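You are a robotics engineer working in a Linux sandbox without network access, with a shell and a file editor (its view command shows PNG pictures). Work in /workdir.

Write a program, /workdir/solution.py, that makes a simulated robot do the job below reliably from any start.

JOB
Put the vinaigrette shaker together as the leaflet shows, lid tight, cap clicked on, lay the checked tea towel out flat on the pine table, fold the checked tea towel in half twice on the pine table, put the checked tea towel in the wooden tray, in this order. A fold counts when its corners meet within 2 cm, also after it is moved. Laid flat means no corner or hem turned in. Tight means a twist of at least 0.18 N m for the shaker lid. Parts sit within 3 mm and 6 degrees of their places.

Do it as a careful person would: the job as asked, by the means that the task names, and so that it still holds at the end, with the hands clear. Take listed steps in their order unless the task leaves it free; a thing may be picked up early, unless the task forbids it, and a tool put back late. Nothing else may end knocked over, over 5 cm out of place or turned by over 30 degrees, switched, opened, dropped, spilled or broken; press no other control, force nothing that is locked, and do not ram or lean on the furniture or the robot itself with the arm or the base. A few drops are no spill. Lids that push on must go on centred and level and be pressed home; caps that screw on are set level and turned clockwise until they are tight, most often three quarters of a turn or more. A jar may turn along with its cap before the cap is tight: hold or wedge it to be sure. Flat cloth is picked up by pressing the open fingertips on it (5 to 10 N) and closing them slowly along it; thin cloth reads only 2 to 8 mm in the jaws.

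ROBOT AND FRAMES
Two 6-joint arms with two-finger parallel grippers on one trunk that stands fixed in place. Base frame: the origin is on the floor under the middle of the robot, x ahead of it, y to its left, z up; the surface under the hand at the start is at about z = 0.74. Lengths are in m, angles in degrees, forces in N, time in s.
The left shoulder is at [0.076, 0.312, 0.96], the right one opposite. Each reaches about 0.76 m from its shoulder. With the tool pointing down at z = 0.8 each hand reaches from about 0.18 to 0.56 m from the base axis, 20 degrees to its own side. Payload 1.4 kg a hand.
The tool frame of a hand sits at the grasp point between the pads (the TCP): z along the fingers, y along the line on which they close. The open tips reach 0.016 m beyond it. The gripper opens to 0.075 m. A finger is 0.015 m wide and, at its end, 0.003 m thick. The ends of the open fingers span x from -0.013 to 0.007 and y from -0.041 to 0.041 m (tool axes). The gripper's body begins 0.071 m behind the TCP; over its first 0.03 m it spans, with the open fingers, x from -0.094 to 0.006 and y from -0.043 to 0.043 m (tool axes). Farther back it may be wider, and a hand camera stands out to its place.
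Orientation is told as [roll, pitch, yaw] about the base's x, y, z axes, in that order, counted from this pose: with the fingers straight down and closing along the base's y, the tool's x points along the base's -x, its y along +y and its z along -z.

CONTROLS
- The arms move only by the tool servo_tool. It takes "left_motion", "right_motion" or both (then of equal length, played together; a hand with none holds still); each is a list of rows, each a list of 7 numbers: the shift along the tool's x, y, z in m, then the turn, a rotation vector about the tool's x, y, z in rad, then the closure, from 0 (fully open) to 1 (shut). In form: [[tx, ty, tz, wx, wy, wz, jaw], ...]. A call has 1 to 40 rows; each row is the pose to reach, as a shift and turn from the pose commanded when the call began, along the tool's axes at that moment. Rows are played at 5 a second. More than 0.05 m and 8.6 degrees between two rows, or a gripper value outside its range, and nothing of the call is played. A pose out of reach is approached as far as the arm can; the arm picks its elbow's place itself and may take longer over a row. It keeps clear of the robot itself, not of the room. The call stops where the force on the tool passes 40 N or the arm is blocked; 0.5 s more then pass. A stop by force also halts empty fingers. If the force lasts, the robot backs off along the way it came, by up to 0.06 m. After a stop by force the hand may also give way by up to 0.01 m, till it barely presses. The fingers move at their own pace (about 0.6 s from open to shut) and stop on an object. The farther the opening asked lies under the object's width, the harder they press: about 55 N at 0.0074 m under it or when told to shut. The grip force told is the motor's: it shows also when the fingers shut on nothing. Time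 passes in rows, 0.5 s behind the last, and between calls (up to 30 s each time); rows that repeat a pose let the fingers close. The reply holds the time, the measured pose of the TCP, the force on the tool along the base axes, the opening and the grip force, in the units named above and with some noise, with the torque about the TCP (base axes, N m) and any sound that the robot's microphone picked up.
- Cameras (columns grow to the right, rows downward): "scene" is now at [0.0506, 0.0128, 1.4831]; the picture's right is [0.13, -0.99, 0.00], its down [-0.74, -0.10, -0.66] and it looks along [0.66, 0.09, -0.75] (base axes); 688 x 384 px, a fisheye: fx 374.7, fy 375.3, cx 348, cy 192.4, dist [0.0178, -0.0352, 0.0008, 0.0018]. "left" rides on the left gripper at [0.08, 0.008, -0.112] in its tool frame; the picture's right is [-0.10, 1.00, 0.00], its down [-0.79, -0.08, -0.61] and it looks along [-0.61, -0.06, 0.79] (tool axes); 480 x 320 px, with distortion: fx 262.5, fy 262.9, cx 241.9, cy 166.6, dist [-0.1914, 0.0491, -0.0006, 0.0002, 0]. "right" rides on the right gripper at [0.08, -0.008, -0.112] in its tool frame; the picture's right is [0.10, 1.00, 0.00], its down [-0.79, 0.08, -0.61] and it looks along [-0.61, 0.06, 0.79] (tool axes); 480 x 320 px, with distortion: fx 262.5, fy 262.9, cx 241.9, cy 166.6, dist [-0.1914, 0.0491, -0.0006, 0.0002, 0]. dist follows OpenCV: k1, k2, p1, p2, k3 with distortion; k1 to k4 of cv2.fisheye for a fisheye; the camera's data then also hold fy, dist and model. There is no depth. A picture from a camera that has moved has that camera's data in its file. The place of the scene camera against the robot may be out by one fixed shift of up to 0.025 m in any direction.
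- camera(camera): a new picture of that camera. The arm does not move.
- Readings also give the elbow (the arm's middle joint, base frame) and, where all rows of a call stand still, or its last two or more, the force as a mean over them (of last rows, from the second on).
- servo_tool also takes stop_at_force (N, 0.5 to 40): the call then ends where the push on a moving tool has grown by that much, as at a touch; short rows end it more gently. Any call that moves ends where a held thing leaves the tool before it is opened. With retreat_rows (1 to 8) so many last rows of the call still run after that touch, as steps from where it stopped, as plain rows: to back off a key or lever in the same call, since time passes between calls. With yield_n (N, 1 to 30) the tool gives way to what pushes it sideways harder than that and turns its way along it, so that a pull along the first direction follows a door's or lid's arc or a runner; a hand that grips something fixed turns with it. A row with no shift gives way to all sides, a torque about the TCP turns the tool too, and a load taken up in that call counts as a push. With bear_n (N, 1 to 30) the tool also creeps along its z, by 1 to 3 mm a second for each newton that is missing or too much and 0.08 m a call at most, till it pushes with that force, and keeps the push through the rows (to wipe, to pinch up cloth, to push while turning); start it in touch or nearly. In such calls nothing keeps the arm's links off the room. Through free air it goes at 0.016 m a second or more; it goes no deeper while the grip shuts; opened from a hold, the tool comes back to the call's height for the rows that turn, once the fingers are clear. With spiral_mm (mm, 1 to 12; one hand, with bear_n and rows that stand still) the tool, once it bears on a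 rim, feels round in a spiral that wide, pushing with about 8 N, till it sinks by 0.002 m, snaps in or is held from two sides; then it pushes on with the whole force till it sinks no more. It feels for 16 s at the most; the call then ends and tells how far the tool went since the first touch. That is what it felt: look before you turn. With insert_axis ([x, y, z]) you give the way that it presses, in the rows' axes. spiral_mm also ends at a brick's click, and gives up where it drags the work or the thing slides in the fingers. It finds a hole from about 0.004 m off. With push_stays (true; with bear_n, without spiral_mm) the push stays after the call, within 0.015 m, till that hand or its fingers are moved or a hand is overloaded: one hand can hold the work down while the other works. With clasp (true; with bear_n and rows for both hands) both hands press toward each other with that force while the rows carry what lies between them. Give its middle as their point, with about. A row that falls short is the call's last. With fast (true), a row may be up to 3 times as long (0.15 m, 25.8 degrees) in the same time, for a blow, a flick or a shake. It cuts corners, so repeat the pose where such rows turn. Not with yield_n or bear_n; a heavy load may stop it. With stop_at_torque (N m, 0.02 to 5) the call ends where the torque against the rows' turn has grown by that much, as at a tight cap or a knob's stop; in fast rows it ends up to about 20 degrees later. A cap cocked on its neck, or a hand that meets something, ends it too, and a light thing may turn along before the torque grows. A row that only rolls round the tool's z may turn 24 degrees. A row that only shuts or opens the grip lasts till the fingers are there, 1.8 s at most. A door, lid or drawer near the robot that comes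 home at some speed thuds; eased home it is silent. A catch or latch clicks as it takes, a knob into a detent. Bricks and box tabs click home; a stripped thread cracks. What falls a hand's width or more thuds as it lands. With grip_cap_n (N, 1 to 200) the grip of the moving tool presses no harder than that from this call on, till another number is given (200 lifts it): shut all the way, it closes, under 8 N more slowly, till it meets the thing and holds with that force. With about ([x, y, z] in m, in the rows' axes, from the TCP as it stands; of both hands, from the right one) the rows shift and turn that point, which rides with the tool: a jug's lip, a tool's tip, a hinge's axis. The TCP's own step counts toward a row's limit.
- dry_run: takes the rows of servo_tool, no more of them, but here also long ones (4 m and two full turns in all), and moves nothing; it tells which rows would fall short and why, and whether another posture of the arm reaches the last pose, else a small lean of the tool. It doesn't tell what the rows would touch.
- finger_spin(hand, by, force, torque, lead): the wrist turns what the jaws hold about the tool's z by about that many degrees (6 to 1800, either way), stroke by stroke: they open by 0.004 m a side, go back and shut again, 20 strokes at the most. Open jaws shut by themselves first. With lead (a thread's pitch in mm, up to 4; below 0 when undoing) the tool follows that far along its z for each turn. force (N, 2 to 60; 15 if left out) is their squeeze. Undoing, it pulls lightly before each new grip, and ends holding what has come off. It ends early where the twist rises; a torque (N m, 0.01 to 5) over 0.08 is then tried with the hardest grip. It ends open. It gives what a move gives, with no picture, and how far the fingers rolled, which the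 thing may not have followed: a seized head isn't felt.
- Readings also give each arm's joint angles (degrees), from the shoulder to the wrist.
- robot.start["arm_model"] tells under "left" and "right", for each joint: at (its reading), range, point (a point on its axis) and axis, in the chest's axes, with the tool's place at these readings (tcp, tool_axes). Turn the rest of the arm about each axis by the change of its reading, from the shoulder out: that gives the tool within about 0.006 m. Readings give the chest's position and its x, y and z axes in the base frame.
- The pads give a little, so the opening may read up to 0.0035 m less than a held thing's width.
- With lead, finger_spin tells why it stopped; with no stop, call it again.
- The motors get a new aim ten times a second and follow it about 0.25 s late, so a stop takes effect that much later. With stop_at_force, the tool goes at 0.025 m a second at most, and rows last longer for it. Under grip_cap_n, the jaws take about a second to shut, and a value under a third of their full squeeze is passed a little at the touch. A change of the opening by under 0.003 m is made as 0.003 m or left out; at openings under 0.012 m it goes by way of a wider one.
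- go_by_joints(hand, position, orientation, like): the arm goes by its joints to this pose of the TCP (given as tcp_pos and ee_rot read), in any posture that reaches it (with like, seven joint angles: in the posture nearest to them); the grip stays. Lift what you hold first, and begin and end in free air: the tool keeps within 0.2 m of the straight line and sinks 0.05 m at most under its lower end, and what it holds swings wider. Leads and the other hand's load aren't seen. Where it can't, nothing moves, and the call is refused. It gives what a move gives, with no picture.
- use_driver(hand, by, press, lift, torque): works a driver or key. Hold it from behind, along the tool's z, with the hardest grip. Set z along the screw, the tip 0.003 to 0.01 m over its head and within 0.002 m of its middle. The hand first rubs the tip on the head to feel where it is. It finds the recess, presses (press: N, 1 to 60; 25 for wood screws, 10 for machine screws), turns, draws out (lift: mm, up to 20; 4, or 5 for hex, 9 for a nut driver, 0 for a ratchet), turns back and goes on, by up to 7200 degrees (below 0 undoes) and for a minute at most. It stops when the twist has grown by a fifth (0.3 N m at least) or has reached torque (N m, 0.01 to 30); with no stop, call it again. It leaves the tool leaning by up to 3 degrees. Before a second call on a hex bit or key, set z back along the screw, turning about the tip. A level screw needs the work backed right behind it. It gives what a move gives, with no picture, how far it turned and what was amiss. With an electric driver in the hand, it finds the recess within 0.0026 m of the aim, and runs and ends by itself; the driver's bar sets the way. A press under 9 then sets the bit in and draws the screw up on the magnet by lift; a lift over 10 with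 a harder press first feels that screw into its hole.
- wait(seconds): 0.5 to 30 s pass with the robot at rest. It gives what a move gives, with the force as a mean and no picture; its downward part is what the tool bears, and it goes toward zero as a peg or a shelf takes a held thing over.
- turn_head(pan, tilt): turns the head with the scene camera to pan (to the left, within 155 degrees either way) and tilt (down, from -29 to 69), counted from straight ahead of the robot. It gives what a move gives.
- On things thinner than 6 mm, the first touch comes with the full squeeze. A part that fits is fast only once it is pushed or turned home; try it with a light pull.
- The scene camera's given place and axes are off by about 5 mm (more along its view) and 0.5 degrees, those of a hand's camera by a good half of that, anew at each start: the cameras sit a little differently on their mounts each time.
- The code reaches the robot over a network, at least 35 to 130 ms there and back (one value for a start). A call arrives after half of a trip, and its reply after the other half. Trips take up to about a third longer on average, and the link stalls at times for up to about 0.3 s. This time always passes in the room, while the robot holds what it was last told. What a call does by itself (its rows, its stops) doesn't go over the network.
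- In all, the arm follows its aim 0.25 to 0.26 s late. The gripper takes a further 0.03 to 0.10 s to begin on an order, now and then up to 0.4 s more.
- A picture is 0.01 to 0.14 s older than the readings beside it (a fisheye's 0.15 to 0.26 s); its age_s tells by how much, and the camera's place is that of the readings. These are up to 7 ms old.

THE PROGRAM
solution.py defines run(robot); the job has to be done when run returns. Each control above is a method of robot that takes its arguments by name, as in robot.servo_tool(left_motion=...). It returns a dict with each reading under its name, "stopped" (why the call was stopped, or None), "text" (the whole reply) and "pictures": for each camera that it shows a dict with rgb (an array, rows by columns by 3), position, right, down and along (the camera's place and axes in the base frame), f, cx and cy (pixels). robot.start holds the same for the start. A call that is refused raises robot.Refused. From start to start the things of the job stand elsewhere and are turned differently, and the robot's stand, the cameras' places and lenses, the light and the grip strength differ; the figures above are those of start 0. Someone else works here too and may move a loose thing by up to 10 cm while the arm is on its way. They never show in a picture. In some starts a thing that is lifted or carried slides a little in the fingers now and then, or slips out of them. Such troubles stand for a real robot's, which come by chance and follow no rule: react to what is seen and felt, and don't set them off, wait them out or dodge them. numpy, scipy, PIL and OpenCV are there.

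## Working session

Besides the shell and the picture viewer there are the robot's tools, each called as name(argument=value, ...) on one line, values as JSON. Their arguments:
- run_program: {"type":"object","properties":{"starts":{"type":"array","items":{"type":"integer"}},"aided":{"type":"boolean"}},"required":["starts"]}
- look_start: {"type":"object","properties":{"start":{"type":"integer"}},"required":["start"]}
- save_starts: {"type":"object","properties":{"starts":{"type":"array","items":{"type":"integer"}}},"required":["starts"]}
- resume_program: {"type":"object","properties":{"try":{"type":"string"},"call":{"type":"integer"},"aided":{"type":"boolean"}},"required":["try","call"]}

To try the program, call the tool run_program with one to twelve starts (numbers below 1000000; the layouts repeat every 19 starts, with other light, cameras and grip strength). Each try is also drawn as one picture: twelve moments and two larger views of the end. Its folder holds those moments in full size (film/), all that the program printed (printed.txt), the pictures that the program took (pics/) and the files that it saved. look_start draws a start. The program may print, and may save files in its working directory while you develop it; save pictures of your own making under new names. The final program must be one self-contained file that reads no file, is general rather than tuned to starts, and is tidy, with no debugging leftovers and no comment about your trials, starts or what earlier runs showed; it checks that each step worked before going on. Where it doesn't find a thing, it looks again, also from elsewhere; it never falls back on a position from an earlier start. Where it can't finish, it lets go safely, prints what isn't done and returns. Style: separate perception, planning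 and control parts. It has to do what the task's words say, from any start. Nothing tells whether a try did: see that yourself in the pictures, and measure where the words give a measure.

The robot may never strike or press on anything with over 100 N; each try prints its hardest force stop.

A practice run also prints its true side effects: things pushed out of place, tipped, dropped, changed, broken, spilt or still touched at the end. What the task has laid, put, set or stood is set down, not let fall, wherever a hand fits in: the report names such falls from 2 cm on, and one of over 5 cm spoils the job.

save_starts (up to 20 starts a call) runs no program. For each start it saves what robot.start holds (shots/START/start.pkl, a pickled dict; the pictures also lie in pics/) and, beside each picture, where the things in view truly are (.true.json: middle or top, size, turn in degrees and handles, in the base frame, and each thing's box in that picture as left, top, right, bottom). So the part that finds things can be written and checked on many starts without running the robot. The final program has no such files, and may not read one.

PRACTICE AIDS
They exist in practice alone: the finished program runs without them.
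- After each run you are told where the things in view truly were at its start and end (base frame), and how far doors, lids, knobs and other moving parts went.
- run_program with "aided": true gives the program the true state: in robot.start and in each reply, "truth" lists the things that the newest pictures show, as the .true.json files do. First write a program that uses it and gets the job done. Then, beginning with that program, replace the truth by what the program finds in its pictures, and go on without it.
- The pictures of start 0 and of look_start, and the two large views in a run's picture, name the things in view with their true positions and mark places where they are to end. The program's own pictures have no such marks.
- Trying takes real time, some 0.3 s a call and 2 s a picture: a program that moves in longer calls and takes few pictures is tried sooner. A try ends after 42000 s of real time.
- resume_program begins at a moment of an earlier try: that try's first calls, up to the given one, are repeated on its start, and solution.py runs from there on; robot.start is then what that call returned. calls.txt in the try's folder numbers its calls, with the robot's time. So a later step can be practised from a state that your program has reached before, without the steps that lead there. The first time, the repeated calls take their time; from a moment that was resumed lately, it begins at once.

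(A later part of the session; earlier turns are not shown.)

View /workdir/view/a.png

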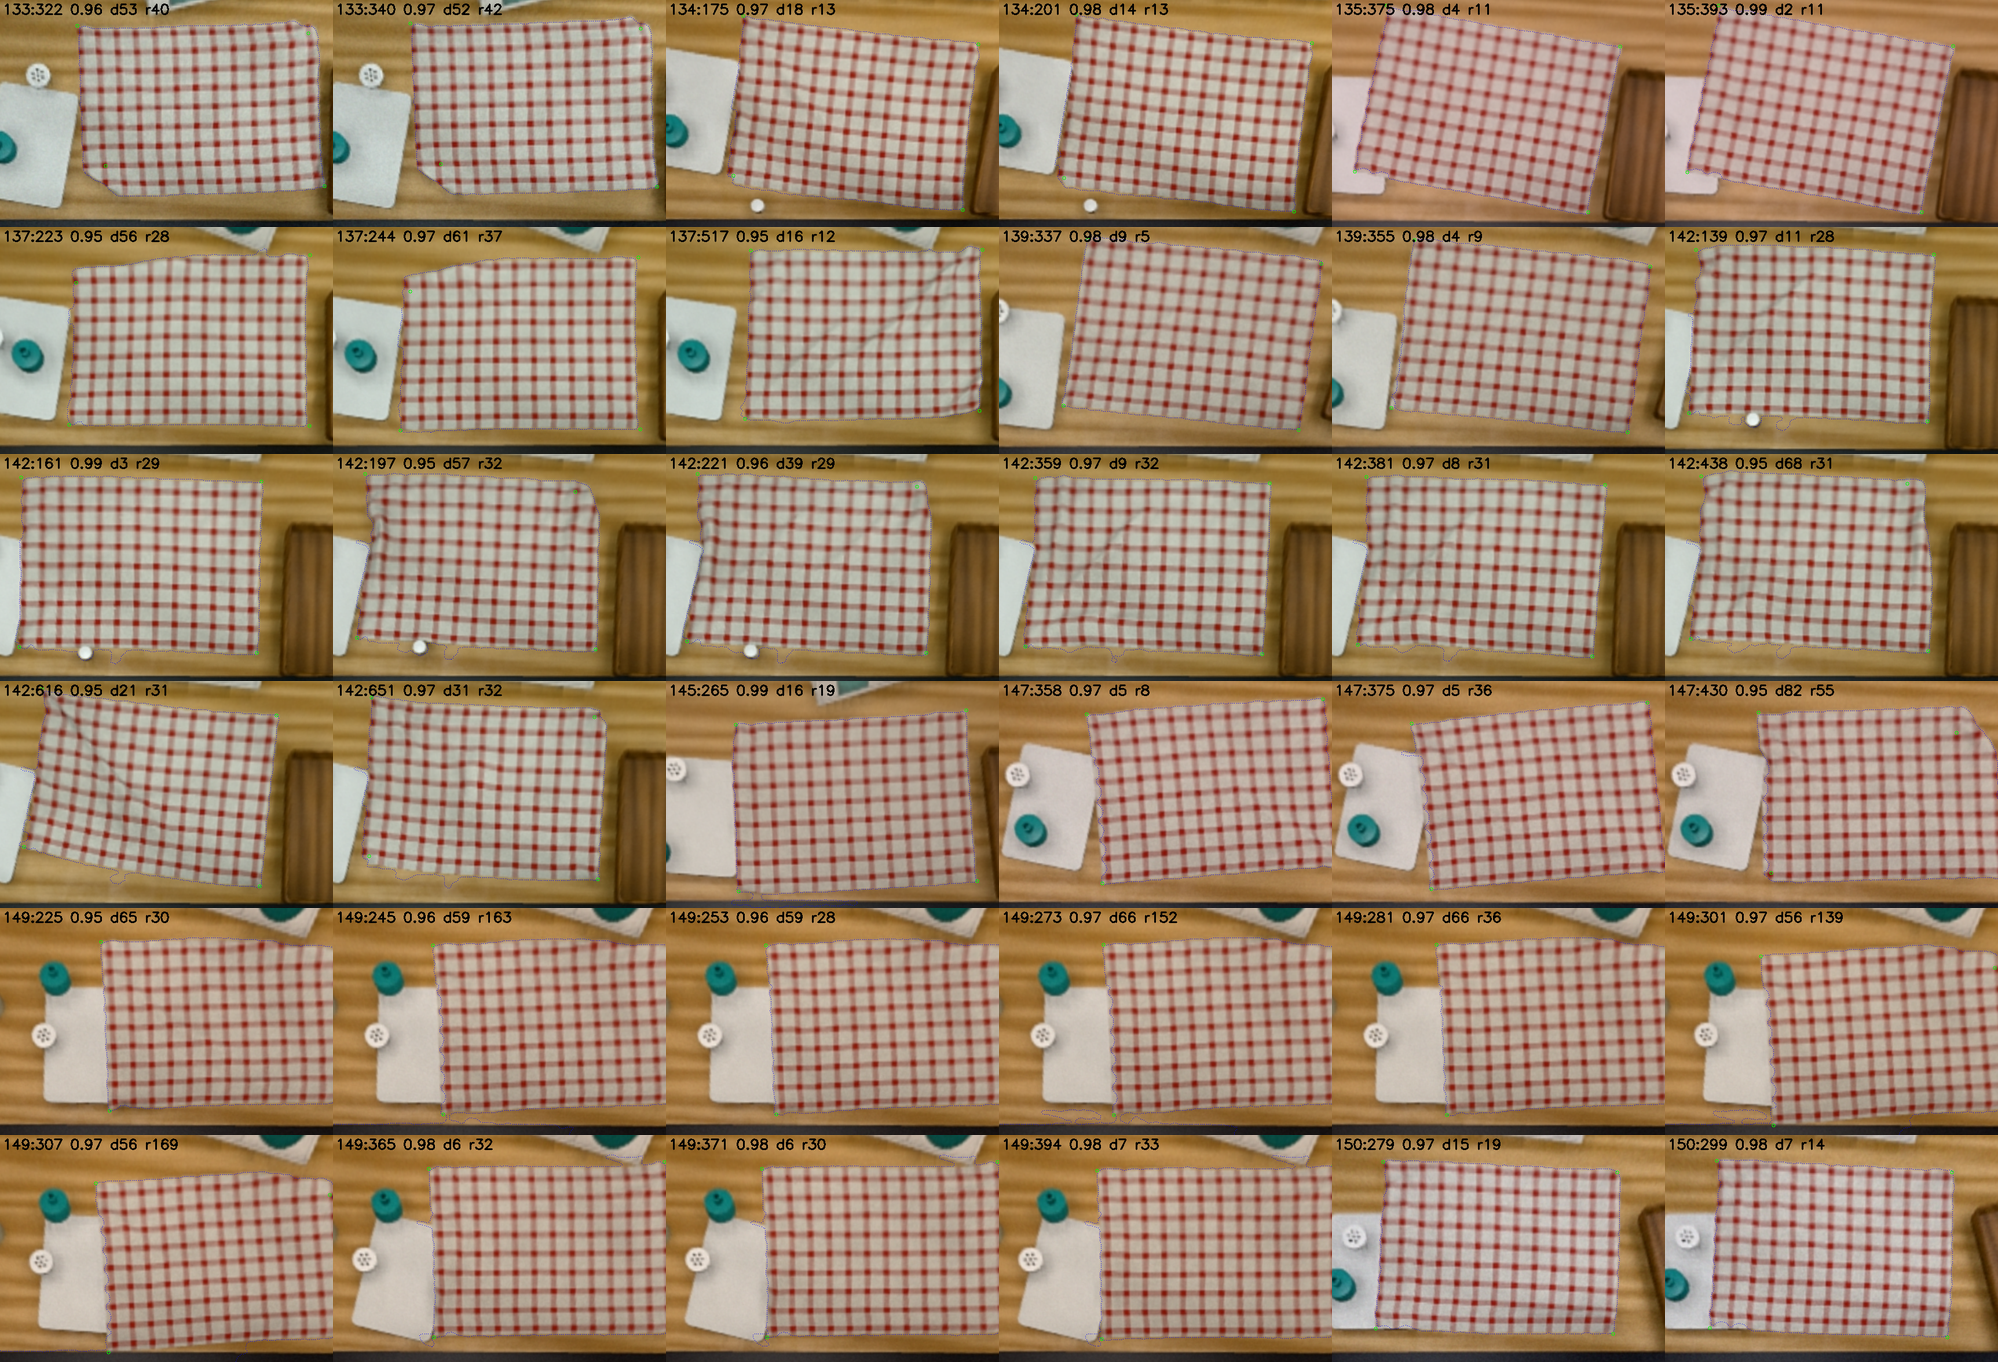

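```bash
cd /workdir/dev; python3 - <<'E'
from env import *
L=load_log('108_start149',False)
for t in [c[2] for c in L['calls'] if c[0]=='camera' and c[1]['camera']=='scene'][-1]['truth']: print({k:v for k,v in t.items() if k not in('box',)} if any(w in t['name'] for w in ('board','tray','towel','leaf')) else t['name'])
E
sed -i "s/t\['centre'\]\[:2\]/(t.get('centre') or t['top'])[:2]/" a6.py; python3 a6.py 108
```

```text
vinaigrette shaker
strainer insert
shaker lid
spout cap
{'name': 'checked tea towel', 'centre': [0.332, 0.026, 0.753], 'corners': [[0.129, 0.048, 0.739], [0.45, -0.06, 0.754], [0.478, 0.061, 0.745], [0.133, 0.105, 0.737]], 'top_z': 0.783, 'own_corners': [[0.384, -0.071, 0.753], [0.248, -0.035, 0.745], [0.453, 0.058, 0.741], [0.133, 0.105, 0.737]], 'lies_open': 0.27}
pine table
{'name': 'linen tray', 'top': [0.335, -0.552, 0.745], 'size': [0.223, 0.293], 'yaw': -80.0}
{'name': 'wooden tray', 'centre': [0.335, -0.552, 0.755], 'size': [0.235, 0.305, 0.03], 'yaw': -80.0, 'tilt': 0, 'foot_top_z': [0.74, 0.77]}
{'name': 'prep board', 'centre': [0.349, 0.196, 0.743], 'size': [0.17, 0.24, 0.007], 'yaw': -106.0, 'tilt': 0, 'foot_top_z': [0.74, 0.747]}
108_start133 board149-153[-22,-3,-4]hang/landed/pressed board235-237[7,20,-3]hang/landed/pressed tray321-325[0,-7,1]pressed tray321-325[0,-7,1]pressed
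108_start134 board121-124[6,14,-3]hang/landed/pressed tray492-495[1,-8,2]hang/landed/pressed board492-495[8,12,-4]hang/landed/pressed tray492-495[1,-8,2]hang/landed/pressed board552-554[-4,1,0]shown
108_start135 
108_start137 board214-216[12,28,-7]hang/landed/pressed board216-217[0,4,-2]landed/pressed leaflet458-471[2,3,0]pressed
108_start139 board327-330[2,6,0]hang/landed/pressed
108_start140 board145-148[13,25,2]hang/landed/pressed board222-225[2,5,1]hang/landed/pressed
108_start142 board129-132[1,20,-5]hang/landed/pressed
108_start145 board221-223[-3,6,-3]hang/landed/pressed board371-375[2,6,-2]hang/landed/pressed board516-520[1,4,-1]hang/landed/pressed
108_start146 board327-330[0,10,-3]hang/landed/pressed board399-402[3,6,-1]hang/landed/pressed
108_start147 board269-271[14,25,-6]hang/landed/pressed tray279-282[0,-4,0] tray279-282[0,-4,0] tray349-351[0,-4,1]hang/landed/pressed tray349-351[0,-4,1]hang/landed/pressed board349-351[4,8,-2]hang/landed/pressed tray351-352[0,-8,0]landed/pressed tray351-352[0,-8,0]landed/pressed
108_start149 board274-285[-3,7,-3]TROUBLE/pressed board339-344[-8,24,-9]pressed board518-521[7,13,-3]hang/landed/pressed
108_start150 board488-491[2,18,-4]hang/landed/pressed board562-564[-5,26,-5]hang/landed/pressed board564-565[-5,4,-3]landed/pressed
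```

```bash
cd /workdir/dev; python3 w3.py 108 landed,laid 4 0.8 137:213-223 142:129-139 150:562-571 147:269-278; python3 - <<'E'
from env import *
for s,k in ((137,215),(142,131),(150,563)):
    L=load_log(f'108_start{s}',False)
    for n in range(k-2,k+3):
        name,arg,rep=L['calls'][n]
        if name!='servo_tool': print(n,name,[(t['centre'],t['yaw']) for t in rep['truth'] if 'board' in t['name']]); continue
        o=[]
        for h in ('left','right'):
            R=Rotation.from_euler('xyz',rep[h+'_ee_rot'],degrees=True).as_matrix()@np.diag([-1,1,-1]); o+=[mm(np.array(rep[h+'_tcp_pos'])+R@TIPS),rep[h+'_force']]
        print(n,len(arg.get('left_motion',[])),*o)
E
```

```text
8
213 37 [259, 155, 743] [2.1, -7.1, 2.2] [265, -296, 751] [0.6, 6.9, 2.5]
214 camera [([0.355, 0.25, 0.743], -90.0)]
215 3 [258, 152, 741] [0.2, -2.1, 5.8] [264, -295, 749] [0.4, 3.7, 9.1]
216 11 [242, 176, 739] [1.7, -3.5, 1.0] [250, -317, 746] [2.2, 2.9, 1.3]
217 5 [240, 184, 740] [0.9, -2.9, -0.4] [255, -317, 747] [-0.1, 0.0, -0.7]
129 camera [([0.355, 0.339, 0.743], -97.0)]
130 3 [272, 245, 745] [-0.5, -1.0, 4.1] [258, -191, 746] [-0.5, -0.8, 13.7]
131 4 [272, 244, 744] [0.8, 0.4, 5.9] [258, -191, 746] [1.1, -1.3, 13.8]
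132 11 [258, 262, 741] [2.3, -3.3, 4.7] [246, -206, 742] [1.8, 2.7, 4.0]
133 5 [265, 263, 741] [-1.9, -1.9, 2.3] [242, -201, 743] [2.0, -0.8, 0.5]
561 35 [255, 211, 753] [3.3, -5.1, 10.7] [275, -268, 755] [1.9, 3.3, 7.2]
562 camera [([0.357, 0.268, 0.743], -94.0)]
563 3 [255, 209, 752] [2.1, -3.2, 11.6] [274, -267, 755] [1.6, 2.6, 8.3]
564 11 [234, 234, 750] [1.3, -3.2, 4.2] [257, -294, 753] [2.4, 1.7, 2.1]
565 5 [218, 246, 752] [1.5, -1.3, -1.1] [261, -303, 754] [-2.2, 1.2, 3.2]
```

View /workdir/view/a.png

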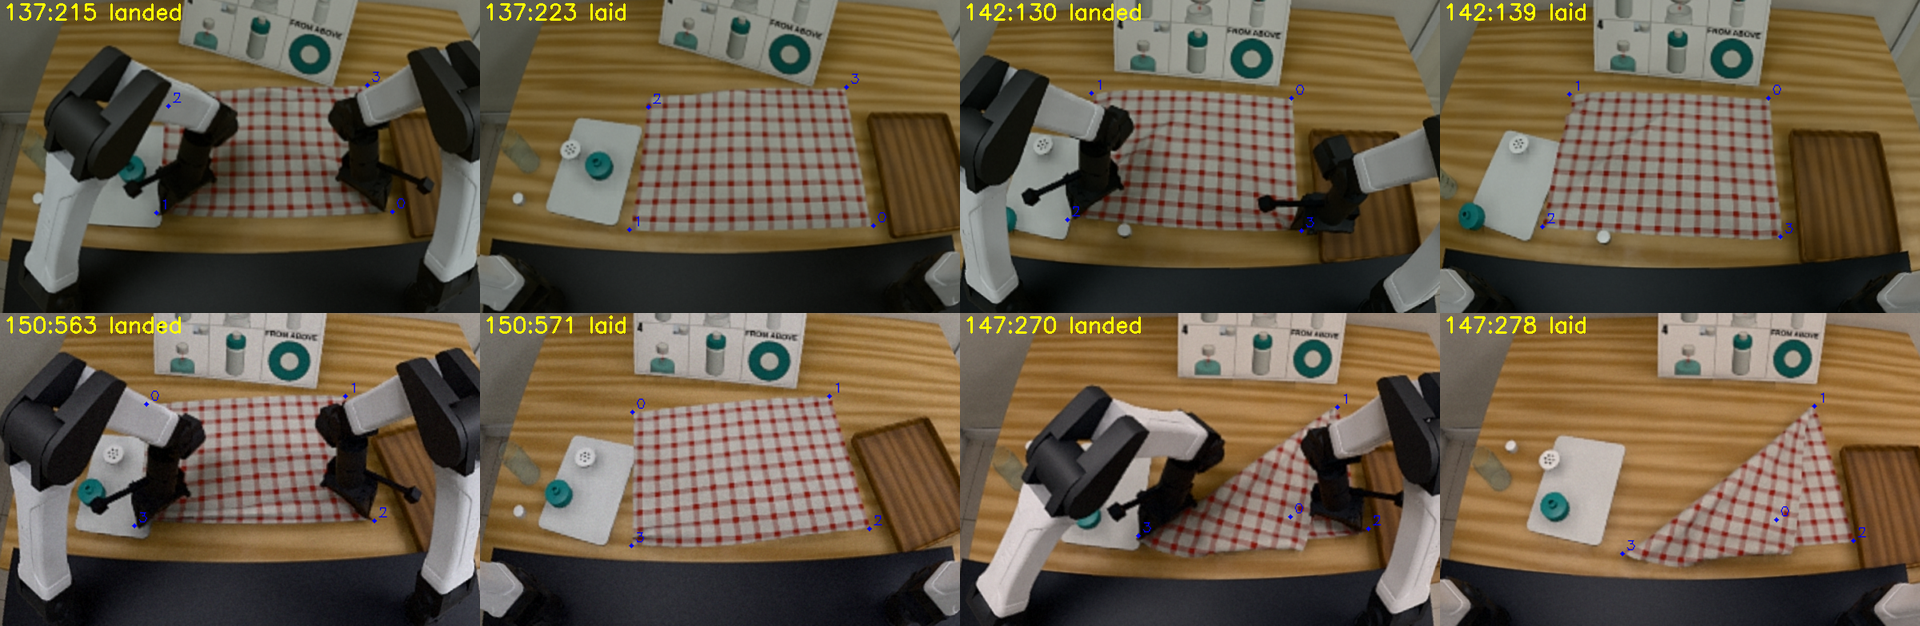

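```bash
cd /workdir/dev; cat > a8.py <<'E'
from env import *
import glob,pickle
ims=[]; keepv=[]
for d in sorted(g for p in sys.argv[1:] for g in glob.glob(f'/workdir/runs/{p}*')):
    r=d.split('/')[-1]
    if 'held2' not in open(d+'/trace.txt').read(): continue
    L=load_log(r)
    for n,name,a in L['data']:
        if name!='close': continue
        v=[v for v in L['views'] if v.call>=n and not v.fisheye][0]; c=np.array(v.truth['checked tea towel']['own_corners'])
        p=v.project(c); m=v.project(a[0][None])[0].round().astype(int); x0,y0=np.clip(m[0]-65,0,350),np.clip(m[1]-55,0,210)
        im=v.rgb[y0:y0+110,x0:x0+130].astype(np.float32); im=np.clip(im*235/np.percentile(im,99),0,255).astype(np.uint8); im=cv2.resize(im,None,fx=4,fy=4,interpolation=cv2.INTER_CUBIC)
        for k,q in enumerate((p-(x0,y0))*4+1.5): cv2.circle(im,tuple(q.round().astype(int)),3,(0,0,255),-1); cv2.putText(im,str(k),tuple(q.round().astype(int)+(4,-4)),0,0.5,(0,0,255),1)
        cv2.putText(im,f"{r[9:]}:{n}",(4,24),0,0.8,(255,255,0),2); ims.append(im)
print(len(ims)); show(ims[:16],4,0.9)
E
python3 a8.py 108
```

```text
20
```

View /workdir/view/a.png

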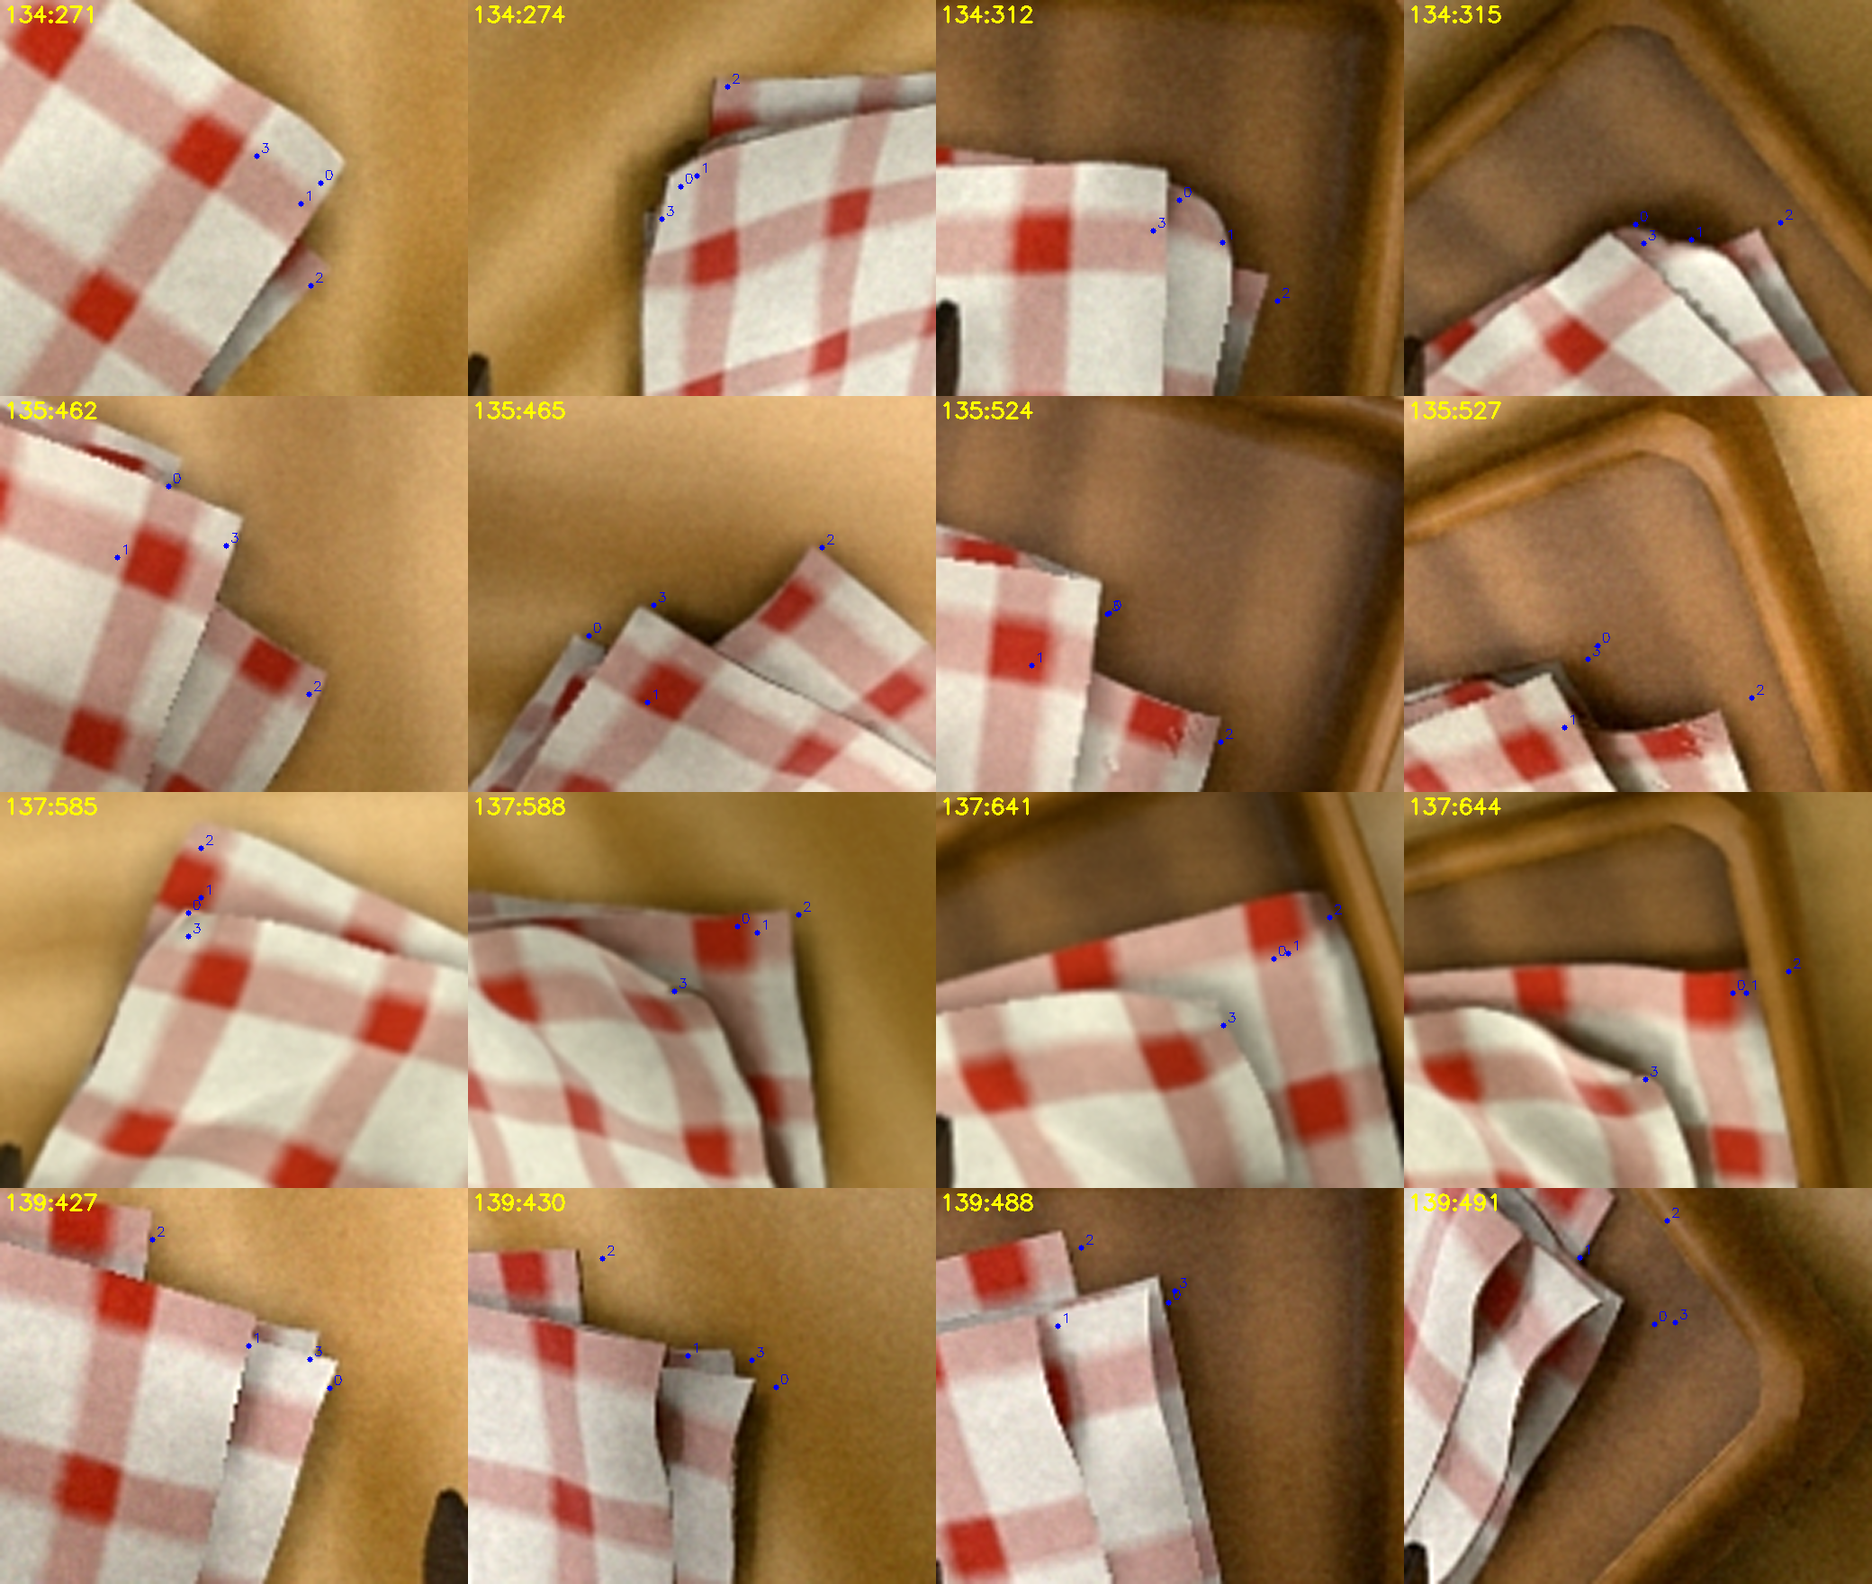

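```bash
cd /workdir/dev; cat > a9.py <<'E'
"""F1 stage by stage; corners ordered NL NR FL FR"""
from env import *
import glob,pickle
for d in sorted(g for p in sys.argv[1:] for g in glob.glob(f'/workdir/runs/{p}*')):
    r=d.split('/')[-1]
    if 'held1' not in open(d+'/trace.txt').read(): continue
    L=load_log(r,False); c0=L.get('call0',0)
    def cs(n):
        for name,a,rep in L['calls'][:n-c0][::-1]:
            for t in rep.get('truth') or []:
                if name=='camera' and 'towel' in t['name']: return np.array(t['own_corners'])
    num=lambda x:int(x[1:x.index(']')])
    for i,l in enumerate(L['lines']):
        if 'held1' in l:
            n=num(l); m=[num(x) for x in L['lines'][:i] if '] ridge left' in x][-1]; m2=[num(x) for x in L['lines'][:i] if '] ridge right' in x][-1]
            try: h,dn=([num(x) for x in L['lines'][i:] if w in x][0] for w in ('] hangs','] fold1'))
            except IndexError: continue
            a=cs(m); o=np.argsort((a[:,0]>a[:,0].mean())*2+(a[:,1]<a[:,1].mean())); a=a[o]
            arms=unplain(pickle.loads(L['states'][l.split()[-1]][1]))[0]
            print(r,n,'flat',mm(a-(0,0,TABLE)),'\n  gatherL',mm((cs(m2)[o]-a)[:,:2]),'gatherR',mm((cs(n)[o]-cs(m2)[o])[:,:2]))
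            b=cs(n)[o]; t=[x.pose.to_base(TIPS) for x in arms]; print('  grip to corners',mm(norm((b[:2]-t[0])[:,:2])),mm(norm((b[2:]-t[1])[:,:2])))
            for k,w in ((h,'hang'),(dn,'end')):
                c=cs(k)[o]; print(' ',w,'R-L near',mm(c[1]-c[0]),'far',mm(c[3]-c[2]),'z',mm(c[:,2]-TABLE),'hems L,R',mm(norm(c[2:]-c[:2])))
E
python3 a9.py 108 | sed 's/, / /g'
```

```text
108_start134 226 flat [[271 194 1] [201 -282 2] [609 169 5] [550 -319 1]] 
  gatherL [[-9 -10] [-18 35] [-9 0] [-21 7]] gatherR [[19 -3] [10 -4] [16 -35] [14 14]]
  grip to corners [216 225] [209 232]
  hang R-L near [-24 -28 -6] far [-7 -15 -4] z [9 3 6 2] hems L,R [335 351]
  end R-L near [-8 -6 7] far [-4 -7 0] z [11 18 1 1] hems L,R [349 354]
108_start135 417 flat [[283 283 12] [200 -203 1] [628 219 1] [544 -267 5]] 
  gatherL [[-12 -17] [-5 22] [-5 1] [-8 2]] gatherR [[9 -2] [12 -6] [4 -18] [17 18]]
  grip to corners [230 228] [226 230]
  hang R-L near [-3 -17 0] far [-2 -4 -1] z [1 1 2 1] hems L,R [351 350]
  end R-L near [-2 -12 0] far [13 -19 5] z [1 1 1 6] hems L,R [336 352]
108_start137 541 flat [[242 165 1] [259 -320 13] [591 153 1] [593 -326 11]] 
  gatherL [[-13 -15] [-24 27] [-6 -2] [-27 4]] gatherR [[18 -3] [5 -1] [14 -40] [19 17]]
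  grip to corners [234 207] [204 215]
  hang R-L near [-2 -54 13] far [-4 -31 9] z [1 14 23 32] hems L,R [343 335]
  end R-L near [12 5 18] far [1 1 9] z [1 19 5 14] hems L,R [353 342]
108_start139 382 flat [[265 207 7] [214 -283 1] [613 158 9] [557 -330 2]] 
  gatherL [[-13 -11] [-17 27] [-11 -1] [-18 6]] gatherR [[9 -1] [19 -5] [8 -20] [27 32]]
  grip to corners [234 224] [227 207]
  hang R-L near [8 -27 9] far [9 -20 11] z [16 25 14 25] hems L,R [346 347]
  end R-L near [14 -8 0] far [12 -2 4] z [2 2 1 5] hems L,R [353 350]
108_start150 331 flat [[240 236 8] [220 -255 1] [586 222 8] [563 -265 4]] 
  gatherL [[-16 -22] [-29 40] [-12 3] [-22 1]] gatherR [[18 1] [27 -3] [20 -26] [31 38]]
  grip to corners [226 208] [217 211]
  hang R-L near [-10 -11 7] far [-17 -19 1] z [3 10 19 20] hems L,R [347 341]
  end R-L near [-30 -15 2] far [-19 -2 2] z [1 3 4 6] hems L,R [341 349]
```

```bash
cd /workdir/runs; ls | tail -60 | tr '\n' ' '; echo; grep -H -E "\] (fold2|F2|folded|f2|result)" 0[7-9]*/trace.txt 10[0-7]*/trace.txt | sed 's/, / /g; s/_start/:/; s#/trace.txt##' | cut -c1-190 | tail -40; python3 -c "import mujoco" 2>&1 | tail -1; which gcc g++ cc clang; python3 -c "import numba" 2>&1 | tail -1
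```

```text
093_start62 094_start62 095_start62 096_start62 097_start62 098_start62 099_start62 100_start62 101_start62 102_start62 103_start76 103_start77 103_start78 103_start79 103_start80 103_start81 103_start82 103_start83 103_start85 103_start88 103_start90 103_start92 104_start100 104_start103 104_start104 104_start105 104_start106 104_start108 104_start110 104_start112 104_start113 104_start95 104_start96 104_start98 105_start114 105_start115 105_start116 105_start117 105_start118 105_start120 105_start121 105_start123 105_start126 105_start128 105_start130 105_start132 106_start117 107_start123 108_start133 108_start134 108_start135 108_start137 108_start139 108_start140 108_start142 108_start145 108_start146 108_start147 108_start149 108_start150 
070:62:[478] fold2 c1-c0 [11 17 2] c2-c3 [5 -4 -1] c3-c0 [53 -20 -18] max 66 top 0.779
072:62:[479] fold2 c1-c0 [-25 16 -1] c2-c3 [1 -7 0] c3-c0 [-4 0 -8] max 33 top 0.774
074:62:[481] fold2 c1-c0 [-25 15 1] c2-c3 [2 -7 -1] c3-c0 [-5 -1 -6] max 33 top 0.774
078:62:[442] fold2 c1-c0 [19 1 -5] c2-c3 [26 66 -8] c3-c0 [6 -51 3] max 71 71 open 0.25 top 0.771
089:62:[463] fold2 c1-c0 [-65 -80 2] c2-c3 [-41 1 0] c3-c0 [-4 105 0] max 195 195 open 0.29 top 0.782
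090:62:[457] fold2 c1-c0 [-36 -13 -1] c2-c3 [-21 5 0] c3-c0 [-20 6 -1] max 42 42 open 0.26 top 0.77
091:62:[456] fold2 c1-c0 [-81 -9 0] c2-c3 [11 -4 7] c3-c0 [-66 101 2] max 121 121 open 0.3 top 0.772
092:62:[452] fold2 c1-c0 [-2 0 -6] c2-c3 [-25 20 5] c3-c0 [-20 7 -2] max 53 52 open 0.27 top 0.774
093:62:[456] fold2 c1-c0 [-108 41 -9] c2-c3 [-11 1 -2] c3-c0 [-63 135 -7] max 155 155 open 0.27 top 0.779
094:62:[465] fold2 c1-c0 [-11 14 -7] c2-c3 [-53 44 3] c3-c0 [-17 -1 0] max 82 82 open 0.27 top 0.77
096:62:[480] fold2 c1-c0 [-20 31 -5] c2-c3 [37 -20 -18] c3-c0 [-14 -11 8] max 76 75 open 0.24 top 0.785
097:62:[461] fold2 c1-c0 [4 8 0] c2-c3 [-43 28 -8] c3-c0 [100 -4 6] max 100 100 open 0.3 top 0.774
100:62:[496] fold2 c1-c0 [3 -24 -3] c2-c3 [-10 -27 0] c3-c0 [38 3 -10] max 45 44 open 0.28 top 0.767
101:62:[478] fold2 uv [[18 -19] [-8 -7] [12 13]] z [10 6 1 2] max 33
105:114:[846] fold2 [189 257] uv [[-1 -13] [20 2] [0 0] [14 -3]] z [1 1 19 7] max 27
105:117:[544] fold2 [196 252] uv [[0 0] [19 -6] [-8 25] [60 0]] z [1 1 1 1] max 72
105:118:[735] fold2 [205 249] uv [[0 0] [1 14] [-3 23] [8 2]] z [8 3 1 1] max 24
105:123:[525] fold2 [196 258] uv [[0 0] [-23 26] [-21 32] [1 22]] z [6 4 2 2] max 38
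ModuleNotFoundError: No module named 'numba'which: no gcc in (/usr/local/sbin:/usr/local/bin:/usr/sbin:/usr/bin:/sbin:/bin)
which: no g++ in (/usr/local/sbin:/usr/local/bin:/usr/sbin:/usr/bin:/sbin:/bin)
which: no cc in (/usr/local/sbin:/usr/local/bin:/usr/sbin:/usr/bin:/sbin:/bin)
which: no clang in (/usr/local/sbin:/usr/local/bin:/usr/sbin:/usr/bin:/sbin:/bin)
```

```bash
python3 -c "import mujoco; print(mujoco.__version__)"; python3 -m pip list 2>/dev/null | tr -s ' ' | tr '\n' ';' | cut -c1-1200; nproc
```

```text
3.10.0
2
```

```bash
cd /workdir/dev; cp -r src src_bak_109; sed -i 's/a,b=(abs(st\[np.sign(st.prod(1))==s,0\])/a,b=(abs(st[np.sign(st.prod(1))==s,1])/; s/for hi in (0.04,0.08)/for hi in (0.06,0.09,0.12)/' a5.py; python3 a5.py 2>/dev/null | tr -d "'[]"; python3 - <<'E'
from env import *
import pickle
D={(d['run'][9:],d['call']):d for d in unplain(pickle.load(open('/tmp/shown108.pkl','rb')))}
for k in (('142',381),('149',273),('135',393),('137',244)):
    v=D[k]['view']; c=Colours(v); g=Grid((0.16,0.3),(0.1,0.16),0.008); print(k); print((v.from_above(c.cloth,g).T[::3]*100).round().astype(int))
E
```

```text
133 124 7,9 41/18, 11,13 40/18, 14,18 39/19 right 44 0.49
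133 208 14,17 32/20, 19,21 35/22, 21,25 34/22 left 8, right 31 0.92
133 425 8,7 30/18, 12,11 33/20, 17,16 34/20  -
133 511 12,6 16/34, 17,10 17/34, 18,12 17/33 right 10 -
134 95 7,12 36/21, 11,16 35/21, 15,20 35/21 right 40 0.81
134 465 8,8 17/24, 10,12 27/16, 10,16 27/15 right 43 0.65
134 553 13,12 23/32, 16,15 23/32, 20,18 23/32 right 13, left 33 0.92
135 261 6,3 21/32, 7,3 22/32, 8,4 22/31 left 7 -
137 190 8,9 30/26, 10,12 29/25, 15,16 29/26 right 23, left 11 0.95
137 413 7,8 32/26, 12,12 30/25, 17,17 30/25 left 11 -
139 229 9,11 33/19, 12,15 33/19, 12,16 33/20 left 6 -
139 303 7,7 32/23, 9,10 32/23, 10,11 32/23 right 20 0.98
140 122 6,6 28/26, 14,12 28/26, 20,16 29/27 right 14 0.58
140 198 6,3 28/32, 10,7 27/32, 14,10 26/31 left 28 0.78
140 438 11,9 28/25, 15,13 28/27, 20,17 28/28 left 23, right 16 0.86
142 103 14,13 25/28, 18,17 26/28, 22,21 26/28 left 31 0.97
142 495 11,7 26/29, 14,10 25/29, 20,15 25/29 right 13 0.54
142 572 10,9 27/32, 15,13 26/32, 19,17 26/31  -
145 196 11,12 32/22, 15,16 32/22, 18,20 32/22 right 26 0.93
145 347 12,13 27/23, 16,17 28/23, 19,21 28/27 left 15, right 20 0.87
145 491 12,12 27/22, 17,16 28/23, 21,21 29/25 left 14 0.51
146 124 12,14 25/34, 16,17 27/34, 20,21 30/33 right 32 0.64
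146 196 3,3 43/20, 7,8 39/19, 13,13 36/19  -
146 285 13,10 21/30, 17,14 21/27, 20,18 24/25 right 22 0.49
146 376 15,12 19/25, 19,17 22/26, 24,21 22/26 right 16 0.56
146 451 11,9 25/32, 15,12 26/32, 18,14 25/30 right 6, left 25 0.79
147 140 6,6 20/34, 10,9 21/34, 12,11 21/34 left 22 0.62
147 241 7,7 26/31, 12,12 26/31, 16,16 26/30 right 42, left 31 0.52
147 320 14,12 23/23, 19,16 25/25, 25,21 26/29 left 29 0.97
149 128 9,7 25/31, 13,9 25/31, 16,12 25/30  -
149 188 18,13 23/27, 23,18 24/30, 27,23 24/30 right 11, left 30 0.95
149 438 7,7 27/30, 10,10 25/28, 11,10 24/28 right 0.6 -
149 493 9,13 28/26, 14,17 28/26, 15,18 28/26 right 13, right 1.2 0.57
150 174 15,13 25/28, 20,18 25/29, 25,23 25/30 right 40, left 37 0.49
150 244 10,10 25/31, 14,14 25/31, 17,17 25/31 left 34 0.97
150 460 7,14 36/16, 11,18 37/16, 16,23 36/16 right 54 0.59
150 537 16,19 29/24, 22,24 29/25, 27,27 29/25 left 10, right 43 0.97
('142', 381)
[[165 161 143  82  60  55  58  55  54  54  72 135 133 136 137 138 137]
 [165 159 149  63  47  38  26  23  39  43  48 126 106 123 133 136 133]
 [163 166 149  59  47  24  28  32  46  53  53 106 131 131 137 139 137]]
('149', 273)
[[161 160 159 154  76  50  45  41   7  54 144 145 145 144 144 143 142]
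 [163 161 159 155  73  56  64  54  28  58 142 145 145 145 146 145 146]
 [154 153 158 158  67  52  64  63  63  57 143 145 145 143 144 145 146]]
('135', 393)
[[117 115 112  50  28  17  20  25  29  31  29  51  92  90  94  93  94]
 [117 117 112  48  26  25  25  26  29  36  39  37  74  64  58  91  92]
 [112 117 114  50  38  31  32  27  21  33  34  27  49  93  92  94  93]]
('137', 244)
[[157 155 157 127  66  49  51  46 133 139 131 126 141 140 141 135 136]
 [155 153 158 124  69  61  55  60 136 140 139 137 140 142 143 138 139]
 [158 154 157 132  73  68  57  66 129 136  96  88 137 138 135  60 113]]
```

```bash
cd /workdir/dev; sed -n 160,257p src/20_view.py; cat src/50_job.py; grep -n "^def \|^class " src/30_planning.py; grep -n "def awkwardness" -A22 src/30_planning.py; grep -n "^class Room" -A32 src/30_planning.py
```

```text
    return x + step * spread


@dataclass
class Slab:
    """A rectangular thing on the table; yaw is the bearing of its length."""
    centre: np.ndarray
    yaw: float
    size: tuple

    @property
    def axes(self):
        return np.array([heading(self.yaw)[:2], heading(self.yaw + 90)[:2]])

    def at(self, along, across, z=TABLE):
        """The point that lies so far from the centre, along the length and to the left of it."""
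        return vec(self.centre + (along, across) @ self.axes, z)

    def corners(self):
        return self.centre + np.array([[-1, -1], [1, -1], [1, 1], [-1, 1]]) * self.size / 2 @ self.axes

    def distance(self, points):
        """The level distance of points from the outline, negative inside."""
        beyond = abs((np.asarray(points)[..., :2] - self.centre) @ self.axes.T) - np.divide(self.size, 2)
        return norm(np.maximum(beyond, 0)) + np.minimum(beyond.max(-1), 0)

    def outline(self, spacing, inset=0.0):
        """Points along the four sides, less an inset at the corners, with their outward normals."""
        corners, points, normals = self.corners(), [], []
        for a, b in zip(corners, np.roll(corners, -1, 0)):
            along = unit(b - a)
            steps = np.linspace(inset, norm(b - a) - inset, int(norm(b - a) / spacing + 0.01))
            points.append(a + steps[:, None] * along)
            normals.append(np.tile((along[1], -along[0]), (len(steps), 1)))
        return np.vstack(points), np.vstack(normals)


def best_rectangle(inside, around, grid, size, yaws):
    """The rectangle that is best filled by one map and ringed by another, with its score."""
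    span = int(norm(vec(size)) / 2 / grid.cell) + 6
    offsets = (np.indices((2 * span + 1,) * 2).transpose(1, 2, 0) - span) * grid.cell
    best = (-np.inf, None)
    for yaw in yaws:
        distance = Slab(np.zeros(2), yaw, size).distance(offsets)
        score = 0
        for image, zone in ((inside, (distance < 0) & (distance > -0.03)), (around, (distance > 0) & (distance < 0.016))):
            score = score + cv2.filter2D(image.astype(np.float32), -1, (zone / zone.sum()).astype(np.float32),
                                         borderType=cv2.BORDER_CONSTANT)
        cell = np.unravel_index(score.argmax(), score.shape)
        if score[cell] / 2 > best[0]:
            best = (score[cell] / 2, Slab(grid.place(cell), float(yaw), size))
    return best


BOARD_SIZE, BOARD_HEIGHT = (0.24, 0.17), 0.007
TRAY_SIZE, TRAY_HEIGHT, TRAY_FLOOR = (0.305, 0.235), 0.03, 0.005


def find_board(view):
    """The white prep board, roughly, or None."""
    colours = Colours(view)
    lit = view.from_above((~colours.dark).astype(np.float32), WORKTOP, TABLE + 0.005)
    pale = view.from_above(colours.pale, WORKTOP, TABLE + 0.005)
    score, board = best_rectangle(lit * (pale > 0.6), lit * (pale < 0.4), WORKTOP, BOARD_SIZE, range(-90, 90, 3))
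    return board if score > 0.7 else None


def find_tray(view):
    """The tray, which is darker and redder than the pine, roughly, or None."""
    colours = Colours(view)
    wood, redder, dark, dim = (view.from_above(image.astype(np.float32), WORKTOP, TABLE + TRAY_HEIGHT / 2) for image in (
        colours.cloth < 0.55, colours.red - 0.13 * np.minimum(colours.blue, 0) > 0.032, colours.dark, colours.dim))
    floor = grown(grown(wood * redder > 0.5, -2), 3)
    tray = wood * np.maximum(np.clip(dim - 0.4, 0, 1) * (0.5 + 0.5 * grown(floor, 4)), floor)
    hidden = grown(grown(dark > 0.5, -3), 4)
    inside, outside = np.where(hidden, 0.8, tray), np.where(hidden, 0.6, 1 - tray)
    lengthwise, crosswise = (best_rectangle(inside, outside, WORKTOP, TRAY_SIZE, range(first, first + 90, 2)) for first in (-45, 45))
    score, tray = crosswise if crosswise[0] > lengthwise[0] + 0.12 else lengthwise
    trace("tray", score)  #DBG
    return tray if score > 0.62 else None


def fingertip_pixels(view, mount):
    """The pixels of the two open fingers' ends, seen dark against whatever lies behind them."""
    brightness, found = view.smooth().max(2), []
    for u, v in view.project(FINGER_ENDS, mount).astype(int):
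        window = cv2.resize(brightness[v - 28:v + 28, u - 28:u + 28], None, fx=4, fy=4)
        finger = window < (np.percentile(window, 3) + np.percentile(window[:56], 30)) / 2
        labels, count = ndimage.label(finger)
        if not count:
            return np.full((2, 2), np.nan)
        rows, columns = np.nonzero(labels == 1 + np.argmax(np.bincount(labels.ravel())[1:]))
        end = rows < rows.min() + 8
        found.append(vec(u - 28.5 + (columns[end].mean() + 0.5) / 4, v - 28.5 + rows.min() / 4))
    return np.array(found)


FINGER_ENDS = np.array([[0.007, -0.039, 0.016], [0.007, 0.039, 0.016]])


# ======================================================================================
# The job
# ======================================================================================

def park(rig, *arms):
    rig.follow({arm: [parking(arm)] for arm in arms or rig.arms}, pace=0.04, gap=WIDEST)


def calibrate(rig):
    """Calibrates arms and cameras. Returns the table's layout and the views of the board."""
    park(rig)
    rig.call("turn_head", pan=0, tilt=58)
    overview = rig.look()
    board, tray = find_board(overview), find_tray(overview)
    if board is None or tray is None:
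        raise Trouble("the board or the tray is not to be seen")
    fit = Calibration(rig.arms, board, tray)
    fit.add(None, overview, fit.BOARD, fit.TRAY)
    tours = {rig.right: [(pose, fit.TRAY) for pose in tray_viewpoints(rig.right, tray)], rig.left: []}
    for arm, tour in tours.items():
        for pose, slab in tour + [(pose, fit.BOARD) for pose in board_viewpoints(arm, board)]:
            rig.follow({arm: [pose]}, hold=3)
            fit.add(arm, rig.look(arm), slab)
        park(rig, arm)
    fit.solve((40, 25, 12, 6), [fit.BOARD])
    fit.solve((16, 10, 6, 3, 3), [fit.BOARD, fit.TRAY])
    trace("calibrated", fit.x.round(1), [fit.support(arm) for arm in (None, *rig.arms)])  #DBG
    keep("fit", rig.arms, board, tray)  #DBG
    rig.scene_error = fit.scene_error(fit.x)
    for arm in rig.arms:
        arm.errors, arm.mount = fit.errors(arm, fit.x), fit.mount(arm, fit.x)
    for shot in fit.shots:
        shot.view.pose = fit.camera(shot.arm, shot.view, fit.x)
    layout = Layout(overview, fit.slab(fit.BOARD, fit.x), fit.slab(fit.TRAY, fit.x))
    return layout, [shot.view for shot in fit.shots if fit.BOARD in shot.cues]
12:def box_points(x, y, z):
25:def gripper_points(gap):
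35:def platform_gaps(points):
39:class Room:
67:def body_gaps(balls):
74:def arm_gaps(postures):
83:def arm_gap(arms, poses):
88:def leant_into_reach(arm, pose, margin=5, about=None):
98:def reaching(arm, point, yaw=None, lean=0.0):
108:def overhead(arm, pose, height=OVERHEAD):
114:def parking(arm):
118:def board_viewpoints(arm, board):
130:def tray_viewpoints(arm, tray):
136:def search_viewpoints(arm, board, wide):
147:def close_viewpoints(arm, part, room):
160:class Grasp:
170:def gap_for(kind):
174:def awkwardness(arm, pose, room, gap, rise=0.04, sink=0.0):
188:def best(options):
194:def spun(pose, angle):
198:def plan_grasp(arm, part, room):
208:def plan_placing(arm, grip, goal, room, roll=None, step=5):
223:def free_places(arm, room, radius, clear):
236:def plan_site(arm, room, bottle):
244:def plan_stand(arm, room):
250:def standing(kind, foot):
255:class Move:
262:def fallen_grasps(arm, part, room, pitches, wanted):
276:def turned_in_hand(part, grasp, turn, place):
282:def raisings(arm, part, site, room):
292:def relayings(arm, part, site, room):
305:def plan_raising(arm, part, room):
318:def screwing_grasp(arm, point):
323:def screwing(arm, centre, angle):
334:def bottle_hold(arm, shaker):
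174:def awkwardness(arm, pose, room, gap, rise=0.04, sink=0.0):
175-    """The cost of a pose that is come at from above, and aimed under by `sink` to press; infinite where it can't be used."""
176-    poses = (pose, pose.raised(rise))
177-    margin = min(arm.margin(each) for each in poses)
178-    clearance = min(room.clearance(each, gap) for each in poses) if margin > 3 else 0
179-    if clearance < 0.005:
180-        return math.inf
181-    q = arm.joints_for(pose)
182-    spare = body_gaps(arm.chain.balls(q) - UP * sink).min()
183-    if spare < -0.004:
184-        return math.inf
185-    return 3 * max(1 - margin / 15, 0) + 4 * max(1 - clearance / 0.02, 0) + 6 * max(1 - spare / (0.03 - 0.7 * sink), 0) + abs(q[5]) / 120
186-
187-
188-def best(options):
189-    """The choice of the cheapest (cost, choice), or None if none can be used."""
190-    cost, choice = min(options, key=lambda option: option[0], default=(math.inf, None))
191-    return choice if cost < math.inf else None
192-
193-
194-def spun(pose, angle):
195-    return Pose(pose.p, pose.R @ rotation(UP * angle))
196-
39:class Room:
40-    """What a gripper has to keep clear of."""
41-
42-    def __init__(self, layout, parts, heap=True):
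43-        heights = layout.heights * (layout.heights > BOARD_HEIGHT)
44-        if heap:
45-            depth = WORKTOP.cell * ndimage.distance_transform_edt(layout.heap)
46-            heights = np.maximum(heights, np.minimum(2 * depth, 0.075))
47-        self.layout = layout
48-        points = np.vstack([WORKTOP.points(TABLE + heights)[heights > 0]] + [part.surface() for part in parts])
49-        self.tree, self.plan = cKDTree(points), cKDTree(points[:, :2])
50-
51-    def distance(self, points):
52-        """How far the nearest of the points is from anything but the table, up to 3 cm."""
53-        return min(self.tree.query(points, distance_upper_bound=0.03)[0].min(), platform_gaps(points).min(), 0.03)
54-
55-    def clearance(self, pose, gap):
56-        """The same for a gripper. Its fingertips may come near the table, the rest of it not."""
57-        local = gripper_points(gap)
58-        points = pose.to_base(local)
59-        over = points[:, 2] - TABLE - BOARD_HEIGHT * (self.layout.board.distance(points) < 0)
60-        return min(self.distance(points), (over + 0.008 * (local[:, 2] > -0.01)).min())
61-
62-    def elbow_room(self, places):
63-        """The level distance of places from the nearest thing."""
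64-        return self.plan.query(np.asarray(places)[..., :2])[0]
65-
66-
67-def body_gaps(balls):
68-    """How much room an arm's balls have before the robot keeps them from its own platform and trunk."""
69-    x, y, z = balls.T
70-    beyond = np.array([[x - 0.181, z - 0.854], [x, abs(y) - 0.2]])
71-    return np.linalg.norm(np.maximum(beyond, 0), axis=1).min(0) - Chain.RADII
```

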